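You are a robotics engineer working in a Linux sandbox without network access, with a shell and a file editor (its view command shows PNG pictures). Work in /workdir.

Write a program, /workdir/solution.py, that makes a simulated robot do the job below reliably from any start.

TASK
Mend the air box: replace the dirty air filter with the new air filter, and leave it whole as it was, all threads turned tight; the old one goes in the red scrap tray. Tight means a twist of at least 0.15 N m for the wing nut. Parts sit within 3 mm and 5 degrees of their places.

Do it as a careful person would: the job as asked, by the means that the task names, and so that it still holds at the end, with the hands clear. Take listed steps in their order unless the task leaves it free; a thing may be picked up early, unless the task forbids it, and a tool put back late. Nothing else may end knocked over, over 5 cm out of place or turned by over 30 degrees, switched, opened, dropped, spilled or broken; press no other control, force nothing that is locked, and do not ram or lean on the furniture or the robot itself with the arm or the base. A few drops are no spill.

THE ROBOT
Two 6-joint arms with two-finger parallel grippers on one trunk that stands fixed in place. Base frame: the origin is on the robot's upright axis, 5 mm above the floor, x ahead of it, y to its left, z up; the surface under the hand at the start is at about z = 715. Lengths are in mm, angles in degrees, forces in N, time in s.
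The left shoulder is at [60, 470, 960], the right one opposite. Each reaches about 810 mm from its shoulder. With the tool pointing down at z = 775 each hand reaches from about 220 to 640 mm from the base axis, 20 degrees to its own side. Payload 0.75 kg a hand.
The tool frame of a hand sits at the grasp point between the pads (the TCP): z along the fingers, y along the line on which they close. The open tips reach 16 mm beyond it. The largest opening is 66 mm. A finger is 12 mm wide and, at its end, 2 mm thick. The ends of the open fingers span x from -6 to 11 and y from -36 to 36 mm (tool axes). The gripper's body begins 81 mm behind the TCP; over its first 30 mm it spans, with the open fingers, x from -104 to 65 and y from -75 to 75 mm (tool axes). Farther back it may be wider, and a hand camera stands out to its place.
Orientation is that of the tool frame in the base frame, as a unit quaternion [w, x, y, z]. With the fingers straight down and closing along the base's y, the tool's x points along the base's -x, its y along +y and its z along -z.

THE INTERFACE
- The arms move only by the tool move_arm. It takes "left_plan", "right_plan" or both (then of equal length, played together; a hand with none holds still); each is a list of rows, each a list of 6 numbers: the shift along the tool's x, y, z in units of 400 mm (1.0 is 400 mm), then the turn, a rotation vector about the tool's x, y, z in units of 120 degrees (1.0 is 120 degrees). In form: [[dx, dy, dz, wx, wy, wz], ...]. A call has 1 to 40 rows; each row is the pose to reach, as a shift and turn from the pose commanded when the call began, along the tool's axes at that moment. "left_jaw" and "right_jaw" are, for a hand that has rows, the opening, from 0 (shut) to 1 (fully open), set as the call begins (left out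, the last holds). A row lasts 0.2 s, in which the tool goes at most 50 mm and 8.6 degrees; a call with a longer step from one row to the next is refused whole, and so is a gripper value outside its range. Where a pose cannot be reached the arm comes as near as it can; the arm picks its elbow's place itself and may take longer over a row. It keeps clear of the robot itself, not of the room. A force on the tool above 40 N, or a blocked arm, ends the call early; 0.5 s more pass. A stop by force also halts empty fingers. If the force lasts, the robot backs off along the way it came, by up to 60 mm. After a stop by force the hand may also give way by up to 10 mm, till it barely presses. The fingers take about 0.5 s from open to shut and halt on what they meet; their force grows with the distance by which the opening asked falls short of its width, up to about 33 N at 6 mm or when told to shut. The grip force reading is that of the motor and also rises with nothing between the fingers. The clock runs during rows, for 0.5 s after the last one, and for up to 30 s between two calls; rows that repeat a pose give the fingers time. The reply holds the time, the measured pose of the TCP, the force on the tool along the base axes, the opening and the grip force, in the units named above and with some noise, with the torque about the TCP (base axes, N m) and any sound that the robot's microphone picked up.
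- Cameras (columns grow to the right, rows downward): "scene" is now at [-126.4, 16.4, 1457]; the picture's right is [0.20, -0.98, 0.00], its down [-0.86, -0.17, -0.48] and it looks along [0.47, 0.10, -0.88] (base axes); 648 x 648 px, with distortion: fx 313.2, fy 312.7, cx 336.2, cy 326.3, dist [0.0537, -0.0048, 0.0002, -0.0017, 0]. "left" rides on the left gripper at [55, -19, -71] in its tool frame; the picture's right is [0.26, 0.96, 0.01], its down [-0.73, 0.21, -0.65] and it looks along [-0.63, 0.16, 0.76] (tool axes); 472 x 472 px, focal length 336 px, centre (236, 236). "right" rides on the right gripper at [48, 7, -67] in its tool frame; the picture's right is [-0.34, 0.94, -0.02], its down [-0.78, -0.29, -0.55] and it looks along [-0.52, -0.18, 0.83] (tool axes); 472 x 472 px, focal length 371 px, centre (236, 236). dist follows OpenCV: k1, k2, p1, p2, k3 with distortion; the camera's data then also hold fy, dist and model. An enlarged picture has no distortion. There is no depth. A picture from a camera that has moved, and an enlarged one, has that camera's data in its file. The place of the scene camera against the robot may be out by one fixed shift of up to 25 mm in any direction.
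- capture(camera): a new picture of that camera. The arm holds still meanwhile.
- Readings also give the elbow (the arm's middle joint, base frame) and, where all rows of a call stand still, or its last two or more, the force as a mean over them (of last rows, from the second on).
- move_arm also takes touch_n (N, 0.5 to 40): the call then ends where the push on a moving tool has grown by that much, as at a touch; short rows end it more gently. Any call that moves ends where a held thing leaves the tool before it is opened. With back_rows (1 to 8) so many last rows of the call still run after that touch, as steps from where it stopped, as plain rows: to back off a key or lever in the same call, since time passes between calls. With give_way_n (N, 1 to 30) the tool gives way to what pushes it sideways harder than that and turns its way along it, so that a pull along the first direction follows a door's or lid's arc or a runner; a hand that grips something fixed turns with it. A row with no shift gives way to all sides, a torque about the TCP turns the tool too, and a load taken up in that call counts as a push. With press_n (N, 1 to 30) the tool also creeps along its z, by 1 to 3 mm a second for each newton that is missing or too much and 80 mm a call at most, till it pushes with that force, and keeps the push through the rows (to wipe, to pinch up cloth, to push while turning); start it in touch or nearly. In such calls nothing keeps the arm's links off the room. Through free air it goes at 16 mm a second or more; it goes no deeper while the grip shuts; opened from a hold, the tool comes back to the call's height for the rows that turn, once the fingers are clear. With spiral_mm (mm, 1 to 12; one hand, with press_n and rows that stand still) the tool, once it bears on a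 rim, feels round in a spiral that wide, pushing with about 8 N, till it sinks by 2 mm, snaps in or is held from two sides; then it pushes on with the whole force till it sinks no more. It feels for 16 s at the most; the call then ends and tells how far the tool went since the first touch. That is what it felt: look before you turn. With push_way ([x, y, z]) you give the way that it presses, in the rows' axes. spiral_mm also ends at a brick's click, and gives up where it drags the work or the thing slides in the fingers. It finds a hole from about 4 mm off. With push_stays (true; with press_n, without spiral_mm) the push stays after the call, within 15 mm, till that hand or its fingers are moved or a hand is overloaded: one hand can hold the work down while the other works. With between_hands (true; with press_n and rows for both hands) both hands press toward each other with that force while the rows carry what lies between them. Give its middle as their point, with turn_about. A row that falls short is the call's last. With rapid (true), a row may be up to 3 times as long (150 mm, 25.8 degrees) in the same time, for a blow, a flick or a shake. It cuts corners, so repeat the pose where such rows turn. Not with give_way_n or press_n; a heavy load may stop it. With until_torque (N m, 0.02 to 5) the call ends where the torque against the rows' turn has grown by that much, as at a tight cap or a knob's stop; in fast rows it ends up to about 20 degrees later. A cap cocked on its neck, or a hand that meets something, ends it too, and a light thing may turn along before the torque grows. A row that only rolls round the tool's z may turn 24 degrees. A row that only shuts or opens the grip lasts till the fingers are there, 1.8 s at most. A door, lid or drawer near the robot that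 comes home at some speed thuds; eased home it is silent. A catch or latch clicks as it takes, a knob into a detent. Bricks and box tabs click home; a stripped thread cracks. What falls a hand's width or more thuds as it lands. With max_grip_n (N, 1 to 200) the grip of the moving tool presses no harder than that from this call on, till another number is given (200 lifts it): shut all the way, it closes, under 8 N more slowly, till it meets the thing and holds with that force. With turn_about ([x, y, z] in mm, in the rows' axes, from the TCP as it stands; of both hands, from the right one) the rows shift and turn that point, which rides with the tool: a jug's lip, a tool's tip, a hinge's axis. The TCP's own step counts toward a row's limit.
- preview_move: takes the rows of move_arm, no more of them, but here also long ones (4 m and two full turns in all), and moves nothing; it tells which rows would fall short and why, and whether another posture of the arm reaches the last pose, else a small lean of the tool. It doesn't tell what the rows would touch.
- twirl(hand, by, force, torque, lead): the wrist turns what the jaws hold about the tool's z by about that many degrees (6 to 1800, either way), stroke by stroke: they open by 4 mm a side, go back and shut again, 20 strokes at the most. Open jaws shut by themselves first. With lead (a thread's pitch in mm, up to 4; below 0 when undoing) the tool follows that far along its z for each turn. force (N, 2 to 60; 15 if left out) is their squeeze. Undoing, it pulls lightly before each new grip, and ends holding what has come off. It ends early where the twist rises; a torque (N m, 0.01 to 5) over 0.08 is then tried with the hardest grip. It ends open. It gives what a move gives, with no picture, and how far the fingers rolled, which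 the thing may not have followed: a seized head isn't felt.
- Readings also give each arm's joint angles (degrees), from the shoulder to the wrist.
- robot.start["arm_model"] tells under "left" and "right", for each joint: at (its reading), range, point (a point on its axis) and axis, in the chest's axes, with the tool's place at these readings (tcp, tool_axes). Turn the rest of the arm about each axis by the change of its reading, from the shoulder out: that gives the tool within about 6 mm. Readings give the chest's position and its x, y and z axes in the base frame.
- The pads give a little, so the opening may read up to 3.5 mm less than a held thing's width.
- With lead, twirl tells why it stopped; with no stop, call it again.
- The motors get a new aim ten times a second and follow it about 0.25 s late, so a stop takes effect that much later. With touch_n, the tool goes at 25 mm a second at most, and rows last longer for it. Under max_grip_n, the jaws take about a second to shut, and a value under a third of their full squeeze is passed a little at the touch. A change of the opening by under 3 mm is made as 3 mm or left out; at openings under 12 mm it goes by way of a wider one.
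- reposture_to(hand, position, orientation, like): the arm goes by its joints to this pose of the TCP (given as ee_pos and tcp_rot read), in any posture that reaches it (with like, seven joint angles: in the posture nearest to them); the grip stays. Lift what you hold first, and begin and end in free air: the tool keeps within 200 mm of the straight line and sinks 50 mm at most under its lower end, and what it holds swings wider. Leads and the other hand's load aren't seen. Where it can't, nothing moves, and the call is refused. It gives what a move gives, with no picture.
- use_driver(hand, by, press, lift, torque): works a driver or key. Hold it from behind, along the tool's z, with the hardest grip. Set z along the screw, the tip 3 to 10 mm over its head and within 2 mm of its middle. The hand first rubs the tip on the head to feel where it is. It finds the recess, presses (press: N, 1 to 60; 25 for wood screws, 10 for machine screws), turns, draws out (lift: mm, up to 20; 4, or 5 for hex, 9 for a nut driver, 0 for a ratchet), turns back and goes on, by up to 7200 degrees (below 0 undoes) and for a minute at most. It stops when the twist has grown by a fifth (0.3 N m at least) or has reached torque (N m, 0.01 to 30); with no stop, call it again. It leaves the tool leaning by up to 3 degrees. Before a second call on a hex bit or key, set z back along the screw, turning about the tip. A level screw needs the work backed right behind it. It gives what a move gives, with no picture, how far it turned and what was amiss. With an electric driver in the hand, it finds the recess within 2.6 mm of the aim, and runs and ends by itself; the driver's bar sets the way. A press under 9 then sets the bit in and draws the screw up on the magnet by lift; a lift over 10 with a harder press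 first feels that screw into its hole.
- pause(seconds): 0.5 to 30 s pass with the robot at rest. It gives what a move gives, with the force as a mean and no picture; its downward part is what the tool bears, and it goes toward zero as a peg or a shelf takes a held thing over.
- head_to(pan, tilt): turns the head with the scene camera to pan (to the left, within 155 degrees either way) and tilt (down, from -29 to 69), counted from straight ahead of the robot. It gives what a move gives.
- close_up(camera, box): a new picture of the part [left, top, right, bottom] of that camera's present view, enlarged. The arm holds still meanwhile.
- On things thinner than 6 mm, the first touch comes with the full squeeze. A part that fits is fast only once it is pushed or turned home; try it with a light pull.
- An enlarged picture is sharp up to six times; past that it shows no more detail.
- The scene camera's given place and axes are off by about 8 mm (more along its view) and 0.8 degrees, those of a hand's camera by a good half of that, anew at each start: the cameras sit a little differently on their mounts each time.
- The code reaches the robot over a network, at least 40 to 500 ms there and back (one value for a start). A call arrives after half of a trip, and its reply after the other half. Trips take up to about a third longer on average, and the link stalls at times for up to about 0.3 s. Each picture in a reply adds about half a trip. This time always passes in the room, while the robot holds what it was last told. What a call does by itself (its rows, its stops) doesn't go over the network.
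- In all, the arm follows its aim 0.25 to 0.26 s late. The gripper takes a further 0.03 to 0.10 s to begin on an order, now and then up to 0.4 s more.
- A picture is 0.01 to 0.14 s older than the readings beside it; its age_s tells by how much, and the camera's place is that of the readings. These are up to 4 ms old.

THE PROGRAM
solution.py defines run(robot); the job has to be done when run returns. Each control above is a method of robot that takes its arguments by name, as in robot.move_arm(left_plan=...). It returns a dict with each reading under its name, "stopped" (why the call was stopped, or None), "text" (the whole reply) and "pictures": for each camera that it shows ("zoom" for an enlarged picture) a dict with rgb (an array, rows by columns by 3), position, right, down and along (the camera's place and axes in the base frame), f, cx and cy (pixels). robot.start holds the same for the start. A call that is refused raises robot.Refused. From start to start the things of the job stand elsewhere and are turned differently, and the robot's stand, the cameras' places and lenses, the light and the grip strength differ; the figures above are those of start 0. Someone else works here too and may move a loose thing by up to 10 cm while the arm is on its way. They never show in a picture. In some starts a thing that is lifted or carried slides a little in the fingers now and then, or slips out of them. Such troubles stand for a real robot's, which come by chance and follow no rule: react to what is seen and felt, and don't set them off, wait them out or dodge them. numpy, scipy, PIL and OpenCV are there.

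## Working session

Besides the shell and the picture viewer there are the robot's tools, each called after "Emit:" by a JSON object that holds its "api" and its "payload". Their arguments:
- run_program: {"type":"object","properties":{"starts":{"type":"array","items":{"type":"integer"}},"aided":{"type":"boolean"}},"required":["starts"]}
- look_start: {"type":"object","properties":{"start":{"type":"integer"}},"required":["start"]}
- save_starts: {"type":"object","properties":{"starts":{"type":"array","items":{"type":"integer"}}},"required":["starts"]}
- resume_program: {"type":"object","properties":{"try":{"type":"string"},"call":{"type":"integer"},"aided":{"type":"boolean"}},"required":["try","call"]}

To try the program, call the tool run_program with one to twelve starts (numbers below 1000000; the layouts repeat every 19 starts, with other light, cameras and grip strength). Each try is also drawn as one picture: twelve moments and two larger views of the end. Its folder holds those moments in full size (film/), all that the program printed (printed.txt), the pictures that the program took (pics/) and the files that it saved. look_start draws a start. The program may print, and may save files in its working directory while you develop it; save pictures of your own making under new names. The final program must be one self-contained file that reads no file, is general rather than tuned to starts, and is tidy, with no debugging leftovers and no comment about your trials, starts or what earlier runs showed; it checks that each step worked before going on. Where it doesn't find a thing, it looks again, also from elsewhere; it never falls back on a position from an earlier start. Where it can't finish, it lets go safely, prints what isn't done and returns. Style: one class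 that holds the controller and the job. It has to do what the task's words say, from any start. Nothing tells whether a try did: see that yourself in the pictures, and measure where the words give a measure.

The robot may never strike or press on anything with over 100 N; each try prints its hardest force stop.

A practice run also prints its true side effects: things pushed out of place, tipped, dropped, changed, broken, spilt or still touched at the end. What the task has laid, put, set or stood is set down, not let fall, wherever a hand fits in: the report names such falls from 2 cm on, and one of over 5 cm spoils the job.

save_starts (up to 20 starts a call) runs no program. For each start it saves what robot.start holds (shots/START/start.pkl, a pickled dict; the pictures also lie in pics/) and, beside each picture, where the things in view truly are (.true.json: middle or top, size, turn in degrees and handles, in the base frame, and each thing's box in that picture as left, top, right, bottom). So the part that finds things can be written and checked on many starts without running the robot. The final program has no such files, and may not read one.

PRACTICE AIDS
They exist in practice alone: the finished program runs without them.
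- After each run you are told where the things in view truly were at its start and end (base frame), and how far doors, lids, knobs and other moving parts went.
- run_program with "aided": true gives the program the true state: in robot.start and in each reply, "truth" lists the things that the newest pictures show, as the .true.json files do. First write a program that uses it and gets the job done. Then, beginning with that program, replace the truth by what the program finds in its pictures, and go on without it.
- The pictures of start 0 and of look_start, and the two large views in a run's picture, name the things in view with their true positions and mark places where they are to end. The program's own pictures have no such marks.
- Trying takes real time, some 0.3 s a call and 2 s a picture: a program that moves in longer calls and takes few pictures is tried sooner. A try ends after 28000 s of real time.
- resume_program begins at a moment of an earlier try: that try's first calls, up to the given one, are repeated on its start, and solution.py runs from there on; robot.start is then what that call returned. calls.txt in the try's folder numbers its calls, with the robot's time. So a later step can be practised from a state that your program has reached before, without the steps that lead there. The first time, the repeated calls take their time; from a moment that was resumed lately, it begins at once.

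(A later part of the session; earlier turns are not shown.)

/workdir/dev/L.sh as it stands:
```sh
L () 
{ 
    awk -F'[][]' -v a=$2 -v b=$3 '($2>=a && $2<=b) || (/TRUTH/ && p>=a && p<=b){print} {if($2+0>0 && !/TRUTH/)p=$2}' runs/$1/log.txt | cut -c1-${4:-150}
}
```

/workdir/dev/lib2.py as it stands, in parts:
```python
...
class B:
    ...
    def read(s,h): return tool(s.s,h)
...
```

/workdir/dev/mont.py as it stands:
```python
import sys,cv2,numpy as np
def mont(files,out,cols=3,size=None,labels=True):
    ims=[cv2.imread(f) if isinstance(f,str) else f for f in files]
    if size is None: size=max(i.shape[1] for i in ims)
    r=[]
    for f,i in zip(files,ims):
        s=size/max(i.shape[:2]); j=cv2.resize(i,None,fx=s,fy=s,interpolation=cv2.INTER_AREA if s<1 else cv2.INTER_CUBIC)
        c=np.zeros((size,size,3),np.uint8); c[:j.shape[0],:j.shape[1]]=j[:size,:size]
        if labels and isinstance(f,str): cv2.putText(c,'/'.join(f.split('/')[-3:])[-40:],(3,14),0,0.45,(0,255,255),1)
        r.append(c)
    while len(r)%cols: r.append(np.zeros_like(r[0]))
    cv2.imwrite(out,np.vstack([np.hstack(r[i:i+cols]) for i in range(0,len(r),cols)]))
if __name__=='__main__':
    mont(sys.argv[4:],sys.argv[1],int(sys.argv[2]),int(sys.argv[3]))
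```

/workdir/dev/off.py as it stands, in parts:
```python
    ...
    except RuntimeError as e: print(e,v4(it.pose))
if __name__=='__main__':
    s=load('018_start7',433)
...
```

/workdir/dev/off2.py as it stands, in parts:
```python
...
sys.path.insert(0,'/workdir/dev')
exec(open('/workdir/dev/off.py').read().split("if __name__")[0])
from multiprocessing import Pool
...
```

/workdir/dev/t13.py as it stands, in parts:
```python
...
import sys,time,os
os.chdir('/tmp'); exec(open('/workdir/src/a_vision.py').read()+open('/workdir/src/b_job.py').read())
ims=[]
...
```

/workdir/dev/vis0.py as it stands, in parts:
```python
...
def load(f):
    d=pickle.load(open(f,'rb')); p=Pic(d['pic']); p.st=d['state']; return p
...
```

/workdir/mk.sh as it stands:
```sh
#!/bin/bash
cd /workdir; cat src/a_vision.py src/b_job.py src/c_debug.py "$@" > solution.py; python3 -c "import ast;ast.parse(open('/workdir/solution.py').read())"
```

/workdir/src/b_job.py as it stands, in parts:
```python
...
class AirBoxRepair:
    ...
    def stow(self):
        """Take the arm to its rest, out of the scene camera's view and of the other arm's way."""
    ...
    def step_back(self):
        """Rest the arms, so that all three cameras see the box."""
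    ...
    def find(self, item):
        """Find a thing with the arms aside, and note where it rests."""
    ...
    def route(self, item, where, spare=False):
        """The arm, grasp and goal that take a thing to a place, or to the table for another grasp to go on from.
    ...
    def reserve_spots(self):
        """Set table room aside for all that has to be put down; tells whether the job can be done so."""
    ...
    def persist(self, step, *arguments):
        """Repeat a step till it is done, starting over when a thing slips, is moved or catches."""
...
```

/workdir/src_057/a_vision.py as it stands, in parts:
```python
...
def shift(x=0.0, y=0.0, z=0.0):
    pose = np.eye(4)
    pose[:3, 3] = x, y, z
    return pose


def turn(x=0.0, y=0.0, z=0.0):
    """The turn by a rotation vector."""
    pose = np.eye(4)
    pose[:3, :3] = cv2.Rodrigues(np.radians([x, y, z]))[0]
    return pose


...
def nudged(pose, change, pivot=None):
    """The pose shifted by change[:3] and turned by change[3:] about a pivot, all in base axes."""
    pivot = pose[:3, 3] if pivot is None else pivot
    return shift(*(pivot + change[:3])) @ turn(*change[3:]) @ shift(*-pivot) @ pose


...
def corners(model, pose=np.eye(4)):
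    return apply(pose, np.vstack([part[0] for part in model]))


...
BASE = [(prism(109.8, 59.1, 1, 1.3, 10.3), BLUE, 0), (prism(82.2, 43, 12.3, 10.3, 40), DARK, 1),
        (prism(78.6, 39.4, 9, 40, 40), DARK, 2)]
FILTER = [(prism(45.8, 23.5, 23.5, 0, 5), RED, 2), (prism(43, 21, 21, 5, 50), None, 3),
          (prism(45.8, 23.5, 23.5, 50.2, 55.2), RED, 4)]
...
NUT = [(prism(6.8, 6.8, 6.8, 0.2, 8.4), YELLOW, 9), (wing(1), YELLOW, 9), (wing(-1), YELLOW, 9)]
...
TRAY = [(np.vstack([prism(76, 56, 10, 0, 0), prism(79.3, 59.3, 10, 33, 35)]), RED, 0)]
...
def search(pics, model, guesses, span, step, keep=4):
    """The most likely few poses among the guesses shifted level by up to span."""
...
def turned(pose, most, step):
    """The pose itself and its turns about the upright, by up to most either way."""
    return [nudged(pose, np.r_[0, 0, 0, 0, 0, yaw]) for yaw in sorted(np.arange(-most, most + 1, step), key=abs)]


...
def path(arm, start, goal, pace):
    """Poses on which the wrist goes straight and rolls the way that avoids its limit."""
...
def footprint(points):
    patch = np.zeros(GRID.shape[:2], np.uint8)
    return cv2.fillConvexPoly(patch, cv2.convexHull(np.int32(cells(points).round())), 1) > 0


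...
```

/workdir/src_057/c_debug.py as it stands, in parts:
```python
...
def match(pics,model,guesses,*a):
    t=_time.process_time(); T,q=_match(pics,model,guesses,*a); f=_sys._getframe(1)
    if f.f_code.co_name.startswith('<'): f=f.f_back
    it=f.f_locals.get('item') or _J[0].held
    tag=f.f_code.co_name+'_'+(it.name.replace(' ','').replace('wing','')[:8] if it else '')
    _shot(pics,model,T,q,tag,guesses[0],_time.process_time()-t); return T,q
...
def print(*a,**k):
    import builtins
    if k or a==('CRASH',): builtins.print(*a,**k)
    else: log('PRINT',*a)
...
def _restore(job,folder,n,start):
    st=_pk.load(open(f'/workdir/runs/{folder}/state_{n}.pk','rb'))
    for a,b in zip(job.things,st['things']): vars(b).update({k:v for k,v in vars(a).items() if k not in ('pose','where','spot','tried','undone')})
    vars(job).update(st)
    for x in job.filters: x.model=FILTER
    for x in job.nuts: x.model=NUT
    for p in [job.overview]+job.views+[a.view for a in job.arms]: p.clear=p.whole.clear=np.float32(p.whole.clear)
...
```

```bash
cd /workdir; . dev/L.sh; L 058_start165 622 640 170 | grep -v "registered\|wfit\|match_held"; python3 - <<'E'
import pickle,numpy as np
np.set_printoptions(precision=1,suppress=True,linewidth=200)
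T=pickle.load(open('runs/058_start165/trace.pk','rb'))
for t in T:
    if 630<=t['c']<=642: print(t['c'],t['q1'],t['F'],t['miss'])
E
L 058_start156 945 1051 150 | grep -v "registered\|wfit\|match_held\|sight_hold_" | head -70
```

```text
[622]   route first wing nut left lean 0 [357.8 143.3 807.7 -115.1 0] box
[623] close_in first wing nut 33.5 left t 830.8
[625]   #164 sight_firstnut l q 0.86 [284.8 199.2 718.9 -89.8 0.7] chg [3.1 0.6 -1.9 -0.6 -0.4 -3.1] 
[628]   #165 sight_firstnut l q 0.92 [282.2 200.1 719 -90 1.1] chg [-2 -0.2 -0.1 -0.4 -1 5.9] 
[640]   TEXT stopped in row 1 (left hand): the force on the tool passed its limit at 41 N (the readings are from after the stop); the commanded pose is now the measured o
[640]   grip 12.5 31.8 [279.2 204.3 737.7]
630 [ 50.6  23.6 121.7  -1.6  34.6 142.3] [4.5, -5.6, -1.8] [0.9 0.1 0.3]
631 [ 50.7  24.2 122.   -1.6  33.8 142.5] [1.1, -0.2, 5.2] [-0.7  0.8  0.2]
632 [ 50.7  25.1 121.8  -1.8  33.4 142.7] [-5.2, 7.5, 4.9] [-1.   1.4 -0. ]
633 [ 50.8  25.9 121.8  -1.8  32.5 142.8] [-5.5, 7.4, 6.4] [-1.1  0.9 -0.3]
634 [ 50.7  26.6 121.8  -1.9  31.8 142.8] [-5.3, 6.4, 6.0] [-0.8  1.  -0. ]
635 [ 50.7  27.4 121.7  -1.9  31.2 142.8] [-5.5, 7.5, 5.5] [-1.   1.2 -0. ]
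636 [ 50.8  28.  121.7  -2.   30.3 142.9] [-4.4, 8.0, 8.6] [-0.7  0.9  0.5]
637 [ 50.8  28.  121.7  -2.   30.3 142.9] [-5.7, 7.6, 8.7] [-0.7  0.9  0.5]
638 [ 50.8  28.  121.7  -2.   30.3 142.9] [-5.9, 8.0, 8.5] [-0.7  0.9  0.5]
639 [ 50.7  28.1 121.6  -1.9  30.5 142.9] [-9.1, 13.1, 11.0] [-0.5  0.8  0.5]
641 [ 51.   25.1 121.9  -1.6  33.1 142.4] [5.7, -8.0, -8.7] [-0.2  0.2 -0.8]
642 [ 51.    8.7 118.3  -1.1  53.4 141.4] [-0.1, 0.6, -8.0] [-1.2  1.6 -2. ]
[947]   #286 sight_secondnu l q 0.97 [344.4 21.1 801.9 -69.8 0.1] chg [0.4 2 0.3 0 0 -0.3] 
[954]   spin -180 q6 -98.5 o 29.5 T 0.03 F [4.1, -7.9, 0.4] [342.8 19.6 823.7]
[957]   #287 sight_secondnu l q 0.97 [344.2 20.4 801.3 110.5 0.1] chg [0.4 1.7 -0.7 0 0 -0.1] 
[963]   spin -180 q6 -98.6 o 29.5 T 0.07 F [-0.7, -0.8, 0.6] [342.3 19.9 820.8]
[966]   #288 sight_secondnu l q 0.97 [343.5 21.1 800.7 -69.8 0.1] chg [0.6 1.2 -0.1 0.1 0 -0.6] 
[969]   spin -180 q6 -98.4 o 29.5 T 0.13 F [2.7, -6.6, 4.6] [341.4 19.8 821]
[972]   #289 sight_secondnu l q 0.95 [342.8 21.2 800.3 110 0.1] chg [0.7 2 -0.2 0.1 -0.1 -0.4] 
[975]   spin -180 q6 -98.3 o 29.5 T 0.09 F [-10.7, 14.1, 0.1] [340 20.5 820.3]
[978]   #290 sight_secondnu l q 0.93 [341.7 21.9 799.6 -69.7 0.1] chg [0.6 2 0 0.1 -0.1 -0.3] 
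[983]   spin -180 q6 -98.7 o 29.5 T 0.08 F [-5.6, 4.2, -0.4] [339.3 21 820]
[986]   #291 sight_secondnu l q 0.97 [341.2 22.2 799.4 110.6 0.1] chg [1.1 1.5 0.3 0 0 0] 
[989]   spin -180 q6 -98.0 o 29.5 T 0.1 F [-1.6, 1.1, 0.3] [339.4 21.4 820.1]
[992]   #292 sight_secondnu l q 0.97 [340.6 22.5 798.9 -68.8 0.1] chg [0.7 1.3 -0.5 0.1 0 0.1] 
[995]   spin -180 q6 -97.6 o 29.5 T 0.06 F [-8.1, 11.2, -1.6] [339.1 22.2 819.7]
[998]   #293 sight_secondnu l q 0.97 [340.1 22.8 798.5 111.4 0.1] chg [1.1 0.8 -0.1 0.1 0 -0.3] 
[1001]   spin -90 q6 -7.0 o 29.5 T 0.02 F [0.5, -2.5, 0.4] [339.9 21.7 819.6]
[1002]   spin -90 q6 -96.7 o 29.5 T 0.05 F [-0.2, -1.5, 0.0] [339 21.9 819.5]
[1005]   #294 sight_secondnu l q 0.97 [340 23 797.5 -68.6 0] chg [0.7 1.4 -0.7 0 0 0] 
[1011]   spin -90 q6 -7.3 o 29.5 T 0.07 F [0.1, -1.5, 0.7] [339.1 21.7 817]
[1012]   spin -90 q6 -97.2 o 29.5 T 0.02 F [0.0, -4.2, 2.6] [337.1 22.4 816.8]
[1015]   #295 sight_secondnu l q 0.95 [338.7 23.6 797.5 112 0.1] chg [0.6 1.6 0.4 0.1 0 0.2] 
[1019]   spin -90 q6 -6.2 o 29.5 T 0.07 F [-3.2, 5.1, -0.6] [338.5 22.8 817.4]
[1020]   TEXT stopped in row 20 (left hand): the torque grew by the amount asked; the commanded pose is now the measured one ['stopped in row 20 (left
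[1021]   spin -90 q6 -64.1 o 29.5 T -0.07 F [0.3, 1.3, 1.3] [337.6 23.4 817.3]
[1021] wrench second wing nut -1 26 left t 1817.2
[1024]   #296 sight_secondnu l q 0.90 [337.9 24 798.3 -34.6 0.1] chg [-0.1 0.3 0.9 0 -0.1 1.1] 
[1026]   grip 11.8 30.7 [341.6 18.6 817.3]
[1028]   play W o 11.8 T 0.32 F [-2.7, 5.8, -2.5] [339.2 22.1 817.5]
[1029]   play W o 11.8 T 0.33 F [-7.8, 10.5, -5.1] [339 22 817.5]
[1030]   play W o 11.8 T 0.32 F [-4.3, 4.6, -4.9] [339 21.9 817.5]
[1031]   play W o 11.8 T 0.32 F [-2.2, 1.6, -5.5] [338.9 22 817.5]
[1032]   play W o 12.0 T 0.45 F [-0.5, -0.4, -2.7] [338.8 22 817.5]
[1033]   play W o 12.0 T 0.42 F [-5.8, 9.3, -3.9] [338.7 22 817.5]
[1034]   play W o 12.0 T 0.53 F [-0.1, 0.7, -6.5] [338.7 22 817.5]
[1038]   #297 sight_airbox l q 0.76 [392.6 60.3 718.4 32.5 0.8] chg [-15.1 17.5 2.4 0.7 0.3 10.5] 
[1038] find second wing nut left t 1838.0
[1051]   #304 examine_secondnu slr q 0.95 [335.5 25 798.8 -47.5 0.3] chg [-3.9 0.6 -5.5 0.3 0.1 -12.8] 
[1051]   find box [-1 0.6 -5.5 -80.1 0.3] true [-0.7 0.3 -6.9 -80 0]
[1051] persist left t 1847.3
[1051] PRINT The new filter is in, the box is shut and tight, and the dirty filter is in the scrap tray.
[1051] END real 2281 cpu 81 mem 332
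```

```bash
cd /workdir; ls runs/058_start156 | grep -v jpg | grep -v state; ls runs/057_start156; cat > /tmp/drift.py <<'E'
import glob,pickle,numpy as np,re
out=[]
for d in sorted(glob.glob('/workdir/runs/0[3-5]*_start*')):
    try: R=pickle.load(open(d+'/rec.pk','rb'))
    except Exception as e: continue
    B=[(r['pics'][0]['call'],t['centre'][0],t['centre'][1],t['yaw']) for r in R if r['truth'] for t in r['truth'] if t['name']=='black air box']
    if len(B)<100: continue
    B=np.array(B); dd=B[-1]-B[0]
    jump=np.linalg.norm(np.diff(B[:,1:3],axis=0),axis=1).max()
    out.append((np.hypot(dd[1],dd[2]),(dd[3]+180)%360-180,jump,'slide' if 'slide_box' in open(d+'/log.txt').read() else '',d.split('/')[-1]))
print(len(out))
for o in sorted(out,reverse=True)[:16]: print('%.0f %.0f %.0f %s %s'%o)
E
python3 /tmp/drift.py
```

```text
calls.txt
film
film.png
log.txt
pics
printed.txt
rec.pk
solution.py
trace.pk
calls.txt
film
film.png
pics
printed.txt
solution.py
8
24 12 17  058_start156
12 -4 43 slide 056_start183
9 -11 52 slide 056_start145
8 -10 44 slide 056_start164
4 2 2  035_start69
2 3 67 slide 058_start165
2 0 1  056_start147
0 0 0  051_start150
```

```bash
cd /workdir; cat > /tmp/drift.py <<'E'
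import glob,pickle,numpy as np,re
out=[]
for d in sorted(glob.glob('/workdir/runs/0[2-5]*_start*')):
    if int(d.split('/')[-1][:3])<27: continue
    try: L=open(d+'/log.txt').read()
    except Exception as e: continue
    i=L.find('working_place')
    if i<0 or 'tight, and' not in L: continue
    B=np.array([[float(x) for x in m.split()] for m in re.findall(r'sight_airbox \w q 0\.[6-9]\d \[([^\]]*)\]',L[i:])])
    b0=np.array([float(x) for x in re.search(r'working_place \[([^\]]*)\]',L).group(1).split()])
    dd=B[-1]-b0
    out.append((np.hypot(dd[0],dd[1]),(dd[3]+180)%360-180,'slide' if 'slide_box' in L else '',d.split('/')[-1]))
print(len(out),np.percentile([o[0] for o in out],[50,75,90]))
for o in sorted(out,reverse=True)[:16]: print('%.0f %.0f %s %s'%o)
E
python3 /tmp/drift.py
```

```text
108 [ 6.66096218 11.22548398 18.52384612]
146 2 slide 029_start13
91 21  032_start30
43 -15 slide 034_start62
24 -6 slide 034_start69
24 12  058_start156
23 -2 slide 039_start124
22 8 slide 036_start73
21 3  029_start20
20 0 slide 037_start105
20 0 slide 034_start73
19 2 slide 037_start110
18 -3 slide 034_start67
18 4 slide 036_start69
17 2  039_start134
17 2  033_start58
16 2  031_start39
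```

```bash
cd /workdir/runs/057_start156/pics; python3 /workdir/dev/mont.py /tmp/m.png 4 400 795_left.png 803_left.png 814_left.png 817_left.png 851_left.png 869_left.png 872_left.png 901_left.png 975_zoom.png 976_zoom.png 977_zoom.png 928_left.png
```

```text
(no output)
```

View /tmp/m.png

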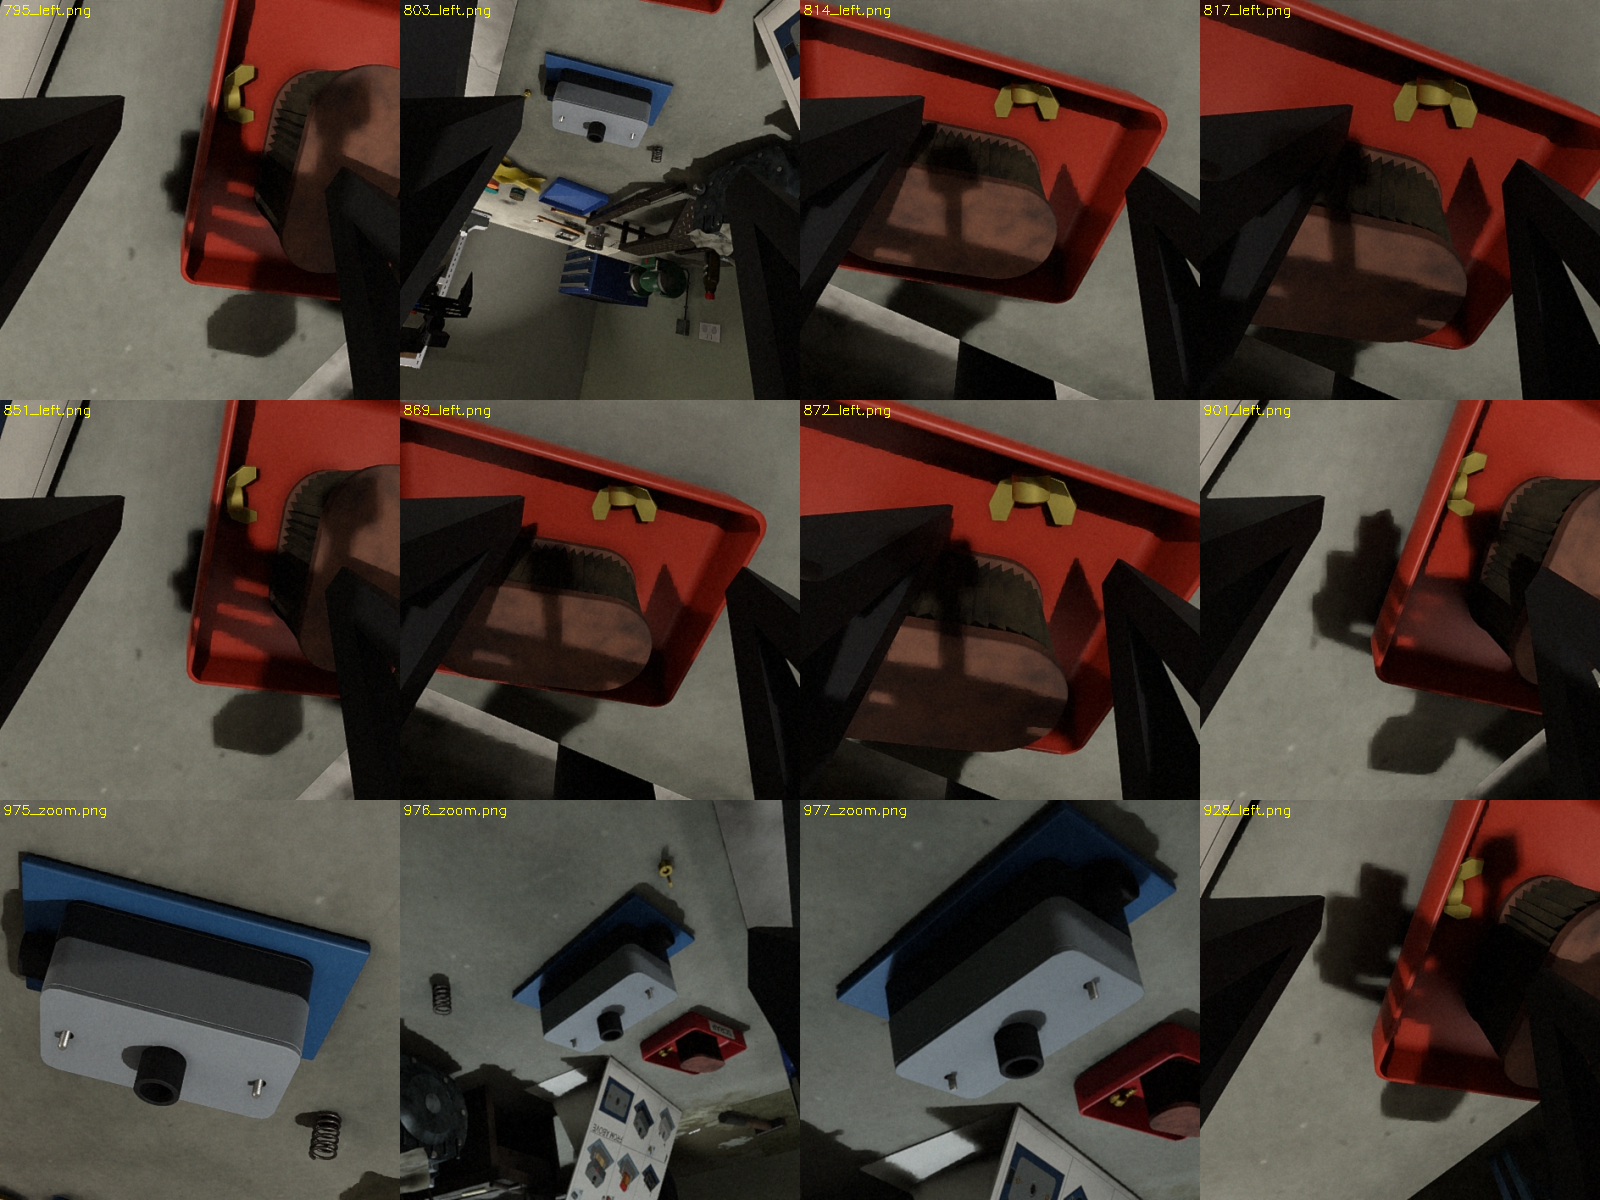

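```bash
cd /workdir; ls runs/058_start156 | grep state | tr '\n' ' '; grep -n "persist" runs/058_start156/log.txt | cut -c1-80; cp /tmp/x.py dev/x_cover.py; cat > /tmp/x.py <<'E'
def _main(job):
    import glob
    _restore(job,'058_start156',605,156)
    nut=job.nuts[0]
    job.held=None; nut.where=None; nut.pose=shift(385,330,850)@turn(z=30)
    job.old.pose=shift(-12,-3,0)@job.old.pose@turn(z=6)
    for arm in job.arms[::-1]:
        job.arm=arm; arm.out=False; arm.view=None; job.stow()
    job.views=job.views[:1]
    job.step_back()
    job.persist(job.transfer,nut,'table')
    job.stow()
E
./mk.sh /tmp/x.py
```

```text
state_0.pk state_1038.pk state_1051.pk state_166.pk state_182.pk state_315.pk state_330.pk state_349.pk state_364.pk state_393.pk state_40.pk state_412.pk state_425.pk state_448.pk state_508.pk state_522.pk state_542.pk state_591.pk state_605.pk state_627.pk state_669.pk state_778.pk state_792.pk state_816.pk state_929.pk 1:[0] persist left t 0.0
14:[40] persist left t 78.3
16:[40] persist first wing nut table left t 78.3
70:[182] persist second wing nut table left t 320.4
124:[330] persist cover table left t 573.0
135:[364] persist dirty filter tray left t 635.9
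163:[425] persist new filter box left t 736.7
222:[522] persist cover box right t 890.0
280:[605] persist first wing nut left t 1019.8
380:[792] persist second wing nut left t 1364.5
538:[1051] persist left t 1847.3
```

Emit:
{"api": "resume_program", "payload": {"try": "057_start156", "call": 924, "aided": true}}

```text
start 156: the program ran to its end; ended at 1897 s after 204 calls; force stops 0; side effects: ab scrap was pushed out of place; ab scrap is still touched; picture: runs/059_start156/film.png
truly, at the start (base frame, mm): black air box middle [404.0, 36.0, 763.0], turned -160.0 degrees; new air filter middle [416.0, -225.0, 745.0], turned 11.0 degrees; grey air box cover middle [404.0, 36.0, 790.0], turned -160.0 degrees; wing nut middle [464.0, 57.0, 805.0], turned -160.0 degrees; wing nut middle [344.0, 14.0, 805.0], turned -160.0 degrees; scrap top [347.0, 324.0, 721.0], turned -66.0 degrees; valve spring middle [589.0, -47.0, 736.0], turned -94.0 degrees; red scrap tray middle [347.0, 324.0, 734.0], turned -66.0 degrees; small rag middle [768.0, -44.0, 895.0], its own corners [[706.0, -16.0, 887.0], [729.0, -89.0, 874.0], [829.0, -73.0, 906.0], [808.0, 5.0, 898.0]], 79% lying open; T-handle scraper middle [794.0, 259.0, 911.0], turned 178.0 degrees; yellow cloth middle [338.0, -481.0, 734.0], its own corners [[279.0, -421.0, 718.0], [320.0, -510.0, 718.0], [431.0, -559.0, 718.0], [449.0, -448.0, 727.0]], 24% lying open; air box leaflet middle [572.0, 497.0, 850.0], turned -87.0 degrees; narrow oily rag middle [784.0, 55.0, 898.0], its own corners [[708.0, 43.0, 884.0], [781.0, -22.0, 893.0], [854.0, 64.0, 918.0], [779.0, 129.0, 913.0]], 76% lying open; cream-handled pick middle [798.0, 232.0, 910.0], turned -4.0 degrees
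truly, at the end (base frame, mm): black air box middle [402.0, 38.0, 763.0], turned -160.0 degrees; grey air box cover middle [403.0, 38.0, 790.0], turned -160.0 degrees; wing nut middle [452.0, 333.0, 727.0], turned 106.0 degrees; wing nut middle [280.0, -67.0, 725.0], turned 90.0 degrees; dirty air filter middle [381.0, 326.0, 749.0], turned 121.0 degrees; scrap top [400.0, 340.0, 721.0], turned -72.0 degrees; red scrap tray middle [400.0, 340.0, 734.0], turned -72.0 degrees; air box leaflet middle [582.0, 495.0, 850.0], turned -85.0 degrees; T-handle scraper middle [794.0, 259.0, 911.0], turned 178.0 degrees; yellow cloth middle [338.0, -481.0, 734.0], its own corners [[279.0, -421.0, 718.0], [320.0, -510.0, 718.0], [431.0, -559.0, 718.0], [449.0, -448.0, 727.0]], 24% lying open; cream-handled pick middle [798.0, 232.0, 910.0], turned -4.0 degrees; low wooden stool middle [842.0, 354.0, 812.0], turned -89.0 degrees; cylinder head middle [809.0, 393.0, 957.0], turned -89.0 degrees; valve spring middle [589.0, -47.0, 736.0], turned -94.0 degrees
CRASH
```

```bash
cd /workdir; cp final_057.py solution.py; grep -v "registered_\|TRUTH" runs/059_start156/log.txt | cut -c1-170 | head -90
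```

```text
[12] persist first wing nut table left t 1558.5
[12] find first wing nut left t 1558.5
[21]   #12 examine_firstnut slr q 0.11 [386.2 328.9 850 31.5 6.2] chg [1.2 -1.1 0 -3.9 4.8 1.5] 
[27]   #13 examine_firstnut slr q 0.66 [400 334.1 724.9 -30.5 82.3] chg [-2.5 -0.9 6.6 83.2 -13.4 -38.4] 
[27]   find tray [35.1 275.2 -79.4 -50.8 82.3] true [-214.6 -56.9 -86.8 70 0]
[27] transfer first wing nut table left t 1558.5
[27]   route first wing nut left lean 100 [408.2 182.2 725.1 -75 90] astray
[28] close_in first wing nut 50 left t 1588.7
[31]   #14 sight_firstnut l q 0.55 [398.8 319.1 726.7 -46.4 82.7] chg [-1.3 -14.9 1.7 0.5 0 -18.8] 
[31]   #15 sight_firstnut l q 0.55 [398.8 319.2 726.8 -46.7 82.8] chg [-1.2 -14.8 1.9 0.7 0.1 -16.1] 
[31] !! transfer InterruptedError('the first wing nut is not where it was') 
[31] PRINT Starting over, as the first wing nut is not where it was.
[34] find first wing nut left t 1601.0
[47]   #22 examine_firstnut slr q 0.65 [400.1 334.3 724.9 -30.5 82] chg [0.1 0.3 0 -0.3 0.2 -0.1] 
[53]   #23 examine_firstnut slr q 0.68 [400.5 335.8 724.4 -31 82.7] chg [-2.5 -1.2 6.1 63.7 -53 10.9] 
[53]   find tray [36.1 276.7 -79.9 -51.4 82.7] true [-214.6 -56.9 -86.8 70 0]
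[53] transfer first wing nut table left t 1610.8
[53]   route first wing nut left lean 100 [378.2 172.2 725.1 -75 90] astray
[54] close_in first wing nut 50 left t 1632.7
[57]   #24 sight_firstnut l q 0.86 [399.9 321.2 724.6 -47.4 84.1] chg [-0.6 -14.6 0.3 1.4 -0.5 -18.9] 
[60]   #25 sight_firstnut l q 0.92 [401.4 322.9 726 -47.8 84.5] chg [1.5 1.6 1.4 0.8 0.1 5.6] 
[63]   lower 5.9 xy [3.1 -1.3] [0.1, 1.8, 14.3]
[63] !! transfer InterruptedError('the fingers met something at the first wing nut') 
[63] PRINT Starting over, as the fingers met something at the first wing nut.
[66] transfer first wing nut table left t 1653.2
[66]   route first wing nut left lean 90 [438.2 192.2 725.1 -75 90] astray
[66] close_in first wing nut 50 left t 1653.2
[71]   #26 sight_firstnut l q 0.70 [399.9 322.3 725.7 -48.1 86.1] chg [-1.4 -0.6 -0.4 0.3 -1.9 -2.9] 
[74]   #27 sight_firstnut l q 0.80 [401.5 321.9 725.3 -49.4 87.3] chg [1.6 -0.4 -0.3 0.5 -1.1 5.1] 
[81]   lower 4.9 xy [1.4 -0.5] [-4.3, 3.1, 21.1]
[84]   grip 0.0 23.6 [389.1 314.8 742.5]
[84] !! transfer InterruptedError('the fingers missed the first wing nut') 
[84] PRINT Starting over, as the fingers missed the first wing nut.
[87] find first wing nut left t 1693.7
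[102]   #34 examine_firstnut slr q 0.59 [407 335.1 725 -121.2 91.2] chg [5.5 13.2 -0.3 0.7 -4.1 -70.6] 
[108]   #35 examine_firstnut slr q 0.70 [406.9 342.6 724.7 -62.6 89.4] chg [4.4 -1.5 6.4 36.8 -81.5 4.5] 
[108]   find tray [44.4 280.9 -79.6 -83 89.4] true [-214.6 -56.9 -86.8 70 0]
[108] transfer first wing nut table left t 1707.3
[108]   route first wing nut left lean 100 [352.2 491.8 725.1 -165 90] astray
[109] close_in first wing nut 50 left t 1729.0
[112]   #36 sight_firstnut l q 0.89 [405 329.9 726.2 -63.3 89.1] chg [-1.8 -12.7 1.5 0.1 0.4 -3.7] 
[115]   #37 sight_firstnut l q 0.88 [406.2 329.6 727.4 -65.3 88.3] chg [1.2 -0.3 1.2 0 0.8 3.7] 
[117]   settle poor [0.6 -4.7 -8.6 0.5 -0.3 0]
[120]   lower 8.2 xy [-1.1 -0.6] [-5.5, 4.4, 21.9]
[120] !! transfer InterruptedError('the fingers met something at the first wing nut') 
[120] PRINT Starting over, as the fingers met something at the first wing nut.
[123] transfer first wing nut table left t 1752.5
[123]   route first wing nut left lean 90 [388.4 170 725.1 -90 90] astray
[123] close_in first wing nut 50 left t 1752.5
[127]   #38 sight_firstnut l q 0.93 [413.2 329.2 723.9 -66.3 87.9] chg [6.9 -0.5 -3.5 -0.6 0.2 -4.2] 
[130]   #39 sight_firstnut l q 0.82 [414 329.4 725.2 -65 88.1] chg [0.9 0.2 1.3 0.3 -0.1 7.4] 
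[132]   settle poor [-0.3 -1.9 -4.9 0 -0.1 -0.1]
[133]   lower 11.6 xy [1.2 -0.1] [-7.4, 4.4, 10.1]
[133] !! transfer InterruptedError('the fingers met something at the first wing nut') 
[133] PRINT Starting over, as the fingers met something at the first wing nut.
[136] transfer first wing nut table left t 1775.7
[136]   route first wing nut left lean 90 [388.4 170 725.1 -90 90] astray
[136] close_in first wing nut 50 left t 1775.7
[140]   #40 sight_firstnut l q 0.76 [414.1 333.1 722.4 -64.7 88.4] chg [0.1 3.7 -2.7 0.4 -0.1 -2.6] 
[143]   #41 sight_firstnut l q 0.79 [415 333 725.1 -66.1 87.7] chg [0.9 -0.2 2.6 -0.3 0.7 4.4] 
[146]   settle poor [0.8 -2.2 -3.8 0.2 0.2 0.2]
[148]   lower 6.1 xy [1 -0.2] [-10.4, 2.2, 11.7]
[148] !! transfer InterruptedError('the fingers met something at the first wing nut') 
[148] PRINT Starting over, as the fingers met something at the first wing nut.
[151] transfer first wing nut table left t 1800.7
[151]   route first wing nut left lean 100 [378.2 172.2 725.1 -75 90] astray
[151] close_in first wing nut 50 left t 1800.7
[154]   #42 sight_firstnut l q 0.88 [417.4 336.1 726.1 -63.1 87.4] chg [2.4 3.2 1.1 0.2 0.3 -0.1] 
[157]   #43 sight_firstnut l q 0.96 [420.3 335.3 726 -66.6 86] chg [2.8 -0.8 -0.1 -0.4 1.4 2] 
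[159]   settle poor [2.4 -2.9 -7.8 -0.2 -0.3 0]
[161]   lower 13.7 xy [2.4 0.8] [-0.7, 3.4, 20.5]
[161] !! transfer InterruptedError('the fingers met something at the first wing nut') 
[161] PRINT Starting over, as the fingers met something at the first wing nut.
[164] transfer first wing nut table left t 1824.0
[164]   route first wing nut left lean 90 [388.4 170 725.1 -90 90] astray
[164] close_in first wing nut 50 left t 1824.0
[167]   #44 sight_firstnut l q 0.95 [427 336.6 723.5 -66.6 86] chg [6.8 1.3 -2.5 0 0 -3] 
[170]   #45 sight_firstnut l q 0.78 [428 336.3 725.2 -68.6 86.3] chg [1 -0.3 1.7 0.1 -0.3 4.1] 
[172]   settle poor [1.8 -1.2 -3.6 -0.1 0.1 0]
[175]   lower 3.5 xy [1.7 -0.7] [-11.3, 2.6, 17.5]
[176]   lower 12.2 xy [3.5 1.2] [-9.2, 5.9, 18.5]
[176] !! transfer InterruptedError('the fingers met something at the first wing nut') 
[176] PRINT Starting over, as the fingers met something at the first wing nut.
[179] transfer first wing nut table left t 1850.8
[179]   route first wing nut left lean 100 [378.2 172.2 725.1 -75 90] astray
[179] close_in first wing nut 50 left t 1850.8
[182]   #46 sight_firstnut l q 0.90 [434.5 337.5 724.7 -69.3 85.2] chg [6.5 1.1 -0.5 -0.2 1.1 -4] 
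[185]   settle poor [-0.9 -2.2 -6.1 -0.1 -0.4 0.2]
[186]   #47 sight_firstnut l q 0.86 [441.3 336.5 726.7 -70.8 84.8] chg [6.8 -0.9 2 0.3 0.6 4.3] 
[188]   settle poor [1.5 -3.3 -9.3 0 -0.3 0.1]
```

```bash
cd /workdir; cat > /tmp/sl.py <<'E'
import glob,re,os
n=0
for d in sorted(glob.glob('/workdir/runs/0[1-5]*_start*')):
    if not os.path.exists(d+'/log.txt'): continue
    L=open(d+'/log.txt').read().split('\n')
    if not any('working_place' in l for l in L[:60]) or len(L)<150: continue
    n+=1
    ok=any('tight, and' in l for l in L[-5:]) or 'tight, and' in open(d+'/printed.txt').read()
    last=''
    for i,l in enumerate(L):
        m=re.match(r'\[(\d+)\] (\w+) ',l)
        if m and m.group(2) not in ('PRINT',): last=m
        if '!!' in l and 'slipped' in l:
            c=int(re.match(r'\[(\d+)',l).group(1))
            f=next((x for x in L[i:] if re.match(r'\[\d+\]   find ',x)),'')
            it=re.search(r'the (.*) slipped',l).group(1)
            print(d.split('/')[-1],it[-10:],last.group(2),'+%d'%(c-int(last.group(1))),re.sub(r'\.\d','',f[f.find('find')+5:f.find('true')]),'OK' if ok else 'FAIL')
print(n)
E
python3 /tmp/sl.py
```

```text
018_start4 rty filter set_down +1  FAIL
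018_start5 cover insert +1  FAIL
027_start14 cover set_down +1  FAIL
027_start16 rty filter set_down +1 box [1 -1 1 1 1]  FAIL
030_start21 cover insert +1 astray [-4 -105 -40 -1 0]  OK
031_start42 new filter insert +1 astray [-83 -82 -7 -49 7]  OK
031_start42 new filter insert +1 astray [-119 -107 9 -58 89]  OK
033_start51 cover set_down +1 astray [2 -0 15 -0 1]  OK
034_start64 cover set_down +1 astray [-1 -0 3 0 1]  OK
034_start66 rty filter set_down +1 box [1 0 0 -0 0]  OK
034_start66 rty filter set_down +1 box [0 -0 0 -0 0]  OK
034_start69 cover set_down +1 box [0 -0 1 -0 0]  OK
034_start72 cover insert +1 astray [-318 -187 -38 -56 0]  OK
037_start107 cover set_down +1 astray [0 -5 2 -0 5]  OK
037_start111 new filter insert +1 astray [-151 84 -13 24 0]  OK
037_start111 new filter insert +1 astray [-174 69 -13 11 0]  OK
039_start115 rty filter set_down +1 box [-0 -0 0 2 0]  OK
039_start130 new filter set_down +2 astray [-293 -175 10 0 90]  OK
039_start133 new filter insert +1 astray [-74 -322 5 57 89]  OK
058_start165 t wing nut insert +32 box [1 -0 0 106 0]  OK
135
```

```bash
cd /workdir/runs/057_start156; sed -n 575,680p calls.txt | awk '{printf "%s:%s:%s ", $1,$2,substr($4,1,4)}'; echo; ls pics | grep png | awk -F_ '$1>=620 && $1<=735' | grep -v zoom | tr '\n' ' '; for n in 623 633 652 657 680 704 711 723 731; do python3 -c "
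import json;d=json.load(open('pics/${n}_left.json'));print($n,[round(x) for x in d['position']],d.get('time'))"; done
```

```text
575:981.1:move 576:983.9:repo 577:985.9:move 578:986.3:capt 579:987.0:clos 580:988.2:clos 581:989.4:clos 582:990.6:clos 583:991.6:clos 584:992.8:clos 585:993.8:clos 586:994.5:clos 587:995.1:clos 588:996.9:clos 589:998.6:clos 590:1000.0:clos 591:1001.6:clos 592:1003.1:clos 593:1004.7:clos 594:1009.2:move 595:1013.3:move 596:1013.8:capt 597:1015.5:move 598:1018.0:move 599:1019.6:move 600:1021.1:move 601:1021.5:capt 602:1023.4:move 603:1025.1:move 604:1026.9:move 605:1028.7:move 606:1030.5:move 607:1032.4:move 608:1034.1:move 609:1035.9:move 610:1037.6:move 611:1039.1:move 612:1040.7:move 613:1042.0:move 614:1044.4:move 615:1049.2:move 616:1052.7:move 617:1053.9:move 618:1055.2:move 619:1057.6:move 620:1060.2:move 621:1063.1:repo 622:1065.4:move 623:1065.9:capt 624:1066.6:clos 625:1068.2:clos 626:1069.7:clos 627:1071.4:clos 628:1072.7:clos 629:1074.4:clos 630:1075.8:clos 631:1076.5:clos 632:1077.2:clos 633:1078.2:clos 634:1078.9:clos 635:1079.5:clos 636:1080.2:clos 637:1080.8:clos 638:1081.5:clos 639:1082.7:clos 640:1084.5:clos 641:1085.9:clos 642:1087.5:clos 643:1089.0:clos 644:1090.6:clos 645:1097.6:move 646:1102.3:move 647:1102.7:capt 648:1104.5:move 649:1105.6:move 650:1108.0:move 651:1112.6:move 652:1115.5:repo 653:1117.2:move 654:1117.7:capt 655:1118.4:clos 656:1120.1:clos 657:1121.5:clos 658:1123.1:clos 659:1124.4:clos 660:1126.0:clos 661:1133.1:move 662:1138.4:move 663:1140.0:move 664:1141.5:move 665:1142.0:capt 666:1144.0:move 667:1145.1:move 668:1147.6:move 669:1152.9:move 670:1154.5:move 671:1157.4:repo 672:1159.2:move 673:1159.6:capt 674:1160.3:clos 675:1161.8:clos 676:1163.2:clos 677:1164.9:clos 678:1166.1:clos 679:1167.7:clos 680:1168.9:clos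 
623_left.png 633_left.png 652_left.png 657_left.png 680_left.png 704_left.png 711_left.png 723_left.png 731_left.png 623 [374, 8, 882] None
633 [244, 467, 1108] None
652 [284, 478, 885] None
657 [306, 479, 837] None
680 [245, 467, 1109] None
704 [431, 330, 893] None
711 [244, 467, 1108] None
723 [437, 371, 863] None
731 [245, 467, 1109] None
```

```bash
cd /workdir/runs/057_start156/pics; python3 /workdir/dev/mont.py /tmp/m.png 3 400 652_left.png 657_left.png 704_left.png
```

```text
(no output)
```

View /tmp/m.png

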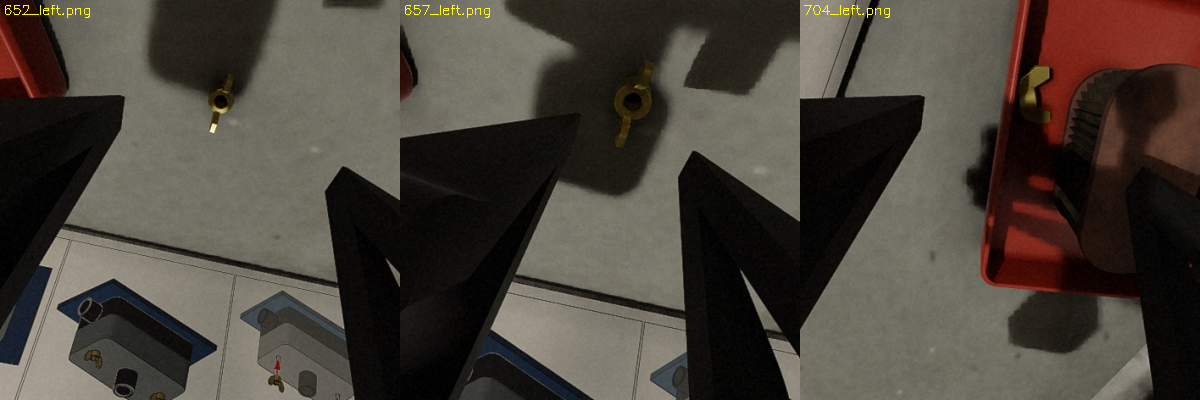

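```bash
cd /workdir; cat > dev/spots.py <<'E'
import glob,re,os,sys
sys.argv=sys.argv[:1]
src=open('/workdir/dev/off.py').read().split("if __name__")[0]; exec(src)
seen={}
for d in sorted(glob.glob('/workdir/runs/0[3-5]*_start*'),reverse=True):
    k=int(d.split('start')[-1])
    if not os.path.exists(d+'/log.txt') or len(seen.get(k%19,[]))>=1 or int(d.split('/')[-1][:3])<36: continue
    m=re.search(r'\[(\d+)\] persist first wing nut table',open(d+'/log.txt').read())
    if m and int(m.group(1))>30: seen.setdefault(k%19,[]).append((d.split('/')[-1],int(m.group(1))))
ims=[]
for lay in sorted(seen):
  for run,n in seen[lay]:
    s=load(run,n); ok=s.reserve_spots()
    tray=footprint(corners(TRAY,s.tray.pose)); out=[]
    im=np.dstack([s.table*90]*3).astype(np.uint8); im[s.tall]=(60,0,60); im[tray]=(0,0,200); im[footprint(corners(BASE,s.box.pose))]=(200,100,0); im[footprint(corners(FILTER,s.new.pose))]=(0,140,255)
    for p in (*s.nuts,s.cover):
        r=s.route(p,'table'); src_=p.pose; p.pose=r[2]; p.where='table'; p.spot=None
        way=footprint([src_[:3,3],p.pose[:3,3]]); out.append('%s %d,%d %s'%(p.name[:3],*p.pose[:2,3],'X' if (way&tray).any() else ''))
        im[way]=(255,255,255); im[footprint(corners(p.model,p.pose))]=(0,255,255) if p.model is NUT else (180,180,180)
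    print(lay,run,ok,out)
    im=np.ascontiguousarray(im.transpose(1,0,2)[::-1,::-1][20:-30]); cv2.putText(im,str(lay),(3,14),0,0.45,(0,255,0),1); ims.append(np.pad(im,((2,2),(2,2),(0,0)),constant_values=255))
while len(ims)%4: ims.append(ims[0]*0)
cv2.imwrite('/tmp/m.png',np.vstack([np.hstack(ims[i:i+4]) for i in range(0,len(ims),4)]))
E
time python3 dev/spots.py
```

```text
0 039_start133 True ['fir 330,150 ', 'sec 310,-190 ', 'cov 460,-110 ']
1 039_start134 True ['fir 380,630 ', 'sec 410,-110 ', 'cov 350,470 X']
4 058_start156 True ['fir 330,500 X', 'sec 320,580 X', 'cov 370,170 ']
5 037_start100 True ['fir 300,-80 ', 'sec 580,-410 ', 'cov 430,-360 ']
6 037_start101 True ['fir 430,100 ', 'sec 320,-210 ', 'cov 440,-90 ']
7 037_start102 True ['fir 350,-250 ', 'sec 410,-310 ', 'cov 480,-160 ']
8 039_start141 True ['fir 510,90 ', 'sec 330,-150 ', 'cov 410,60 ']
9 037_start104 True ['fir 520,150 ', 'sec 300,220 ', 'cov 380,530 X']
10 039_start124 True ['fir 300,110 ', 'sec 280,200 ', 'cov 320,550 X']
11 039_start125 True ['fir 300,-180 ', 'sec 300,-290 ', 'cov 570,-260 ']
12 056_start183 True ['fir 350,-140 ', 'sec 520,-220 ', 'cov 420,-280 ']
13 058_start165 True ['fir 290,210 ', 'sec 540,150 ', 'cov 320,570 X']
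14 056_start147 True ['fir 290,130 ', 'sec 470,-350 ', 'cov 360,-230 ']
15 039_start129 True ['fir 300,60 ', 'sec 470,-350 ', 'cov 350,-260 ']
16 039_start130 True ['fir 350,280 ', 'sec 440,280 ', 'cov 410,640 X']
17 041_start150 True ['fir 290,270 ', 'sec 300,90 ', 'cov 560,210 ']
18 036_start75 True ['fir 320,120 ', 'sec 310,240 ', 'cov 370,620 X']
real	0m14.027s
user	0m13.187s
sys	0m0.649s
```

View /tmp/m.png

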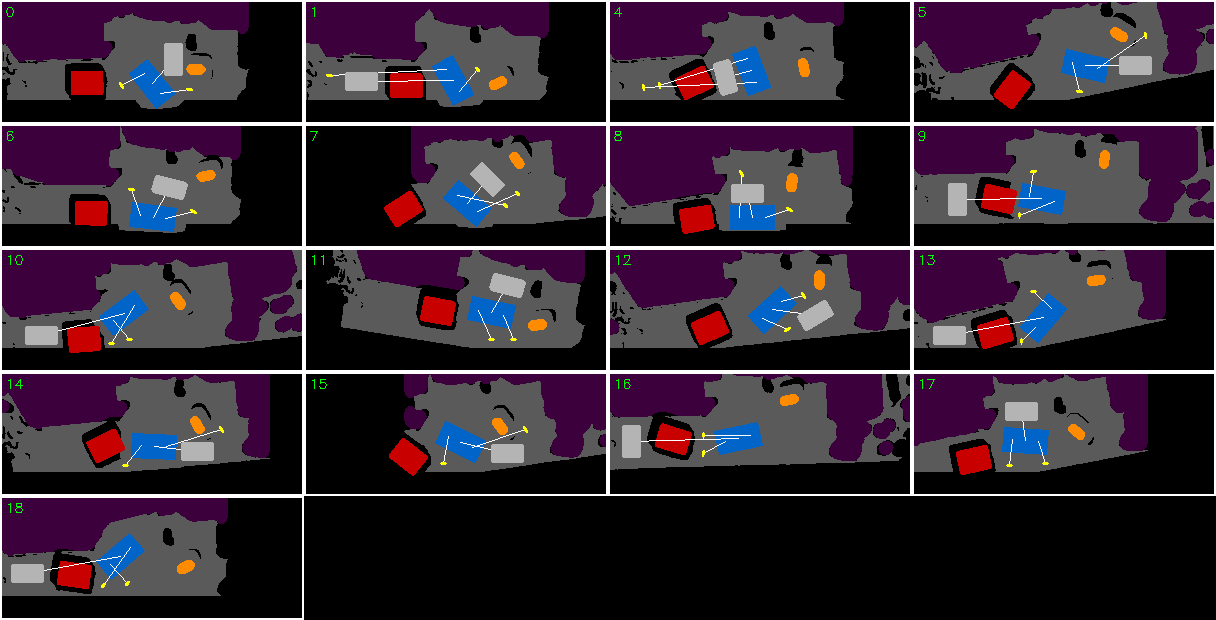

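```bash
cd /workdir; python3 - <<'E'
p='/workdir/src/a_vision.py'
s=open(p).read()
old="""    return [nudged(pose, np.r_[0, 0, 0, 0, 0, yaw]) for yaw in sorted(np.arange(-most, most + 1, step), key=abs)]
"""
new="""    count = round(most / step)
    return [nudged(pose, np.r_[0, 0, 0, 0, 0, k * step]) for k in sorted(range(-count, count + 1), key=abs)]
"""
assert old in s
open(p,'w').write(s.replace(old,new))
E
grep -n "turned(" src/b_job.py | cut -c1-150; ./mk.sh
```

```text
294:        better, guesses = view, turned(self.box.pose, 6, 3)
306:            better, guesses = moved(better, change), [change @ seen] + turned(self.box.pose, 6, 3)
372:        turns = turned(item.pose, spin, 15 if item.model is NUT else 6)
400:        hold, quality = match(pics, model, turned(self.hold, 30, 5), 4, 1.5, [3, 1, 3, 0.3, 2, 4])
469:            found = match([self.close_up(pic, guess @ shift(z=30), 150)], model, turned(guess, 12, 6), 25, 3, doubt)
548:            return [pose for attitude in attitudes for pose in turned(floor, 84, 12) @ resting(item.model, attitude)]
550:        near = [shift(z=-drop) @ pose for drop in (0, 4, 8) for pose in turned(item.pose, 84 * (item.model is NUT), 12)]
578:            if not any(self.spot(item, self.close_up(view, item.pose, span + 100), turned(item.pose, 80, 10), span, 6)
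```

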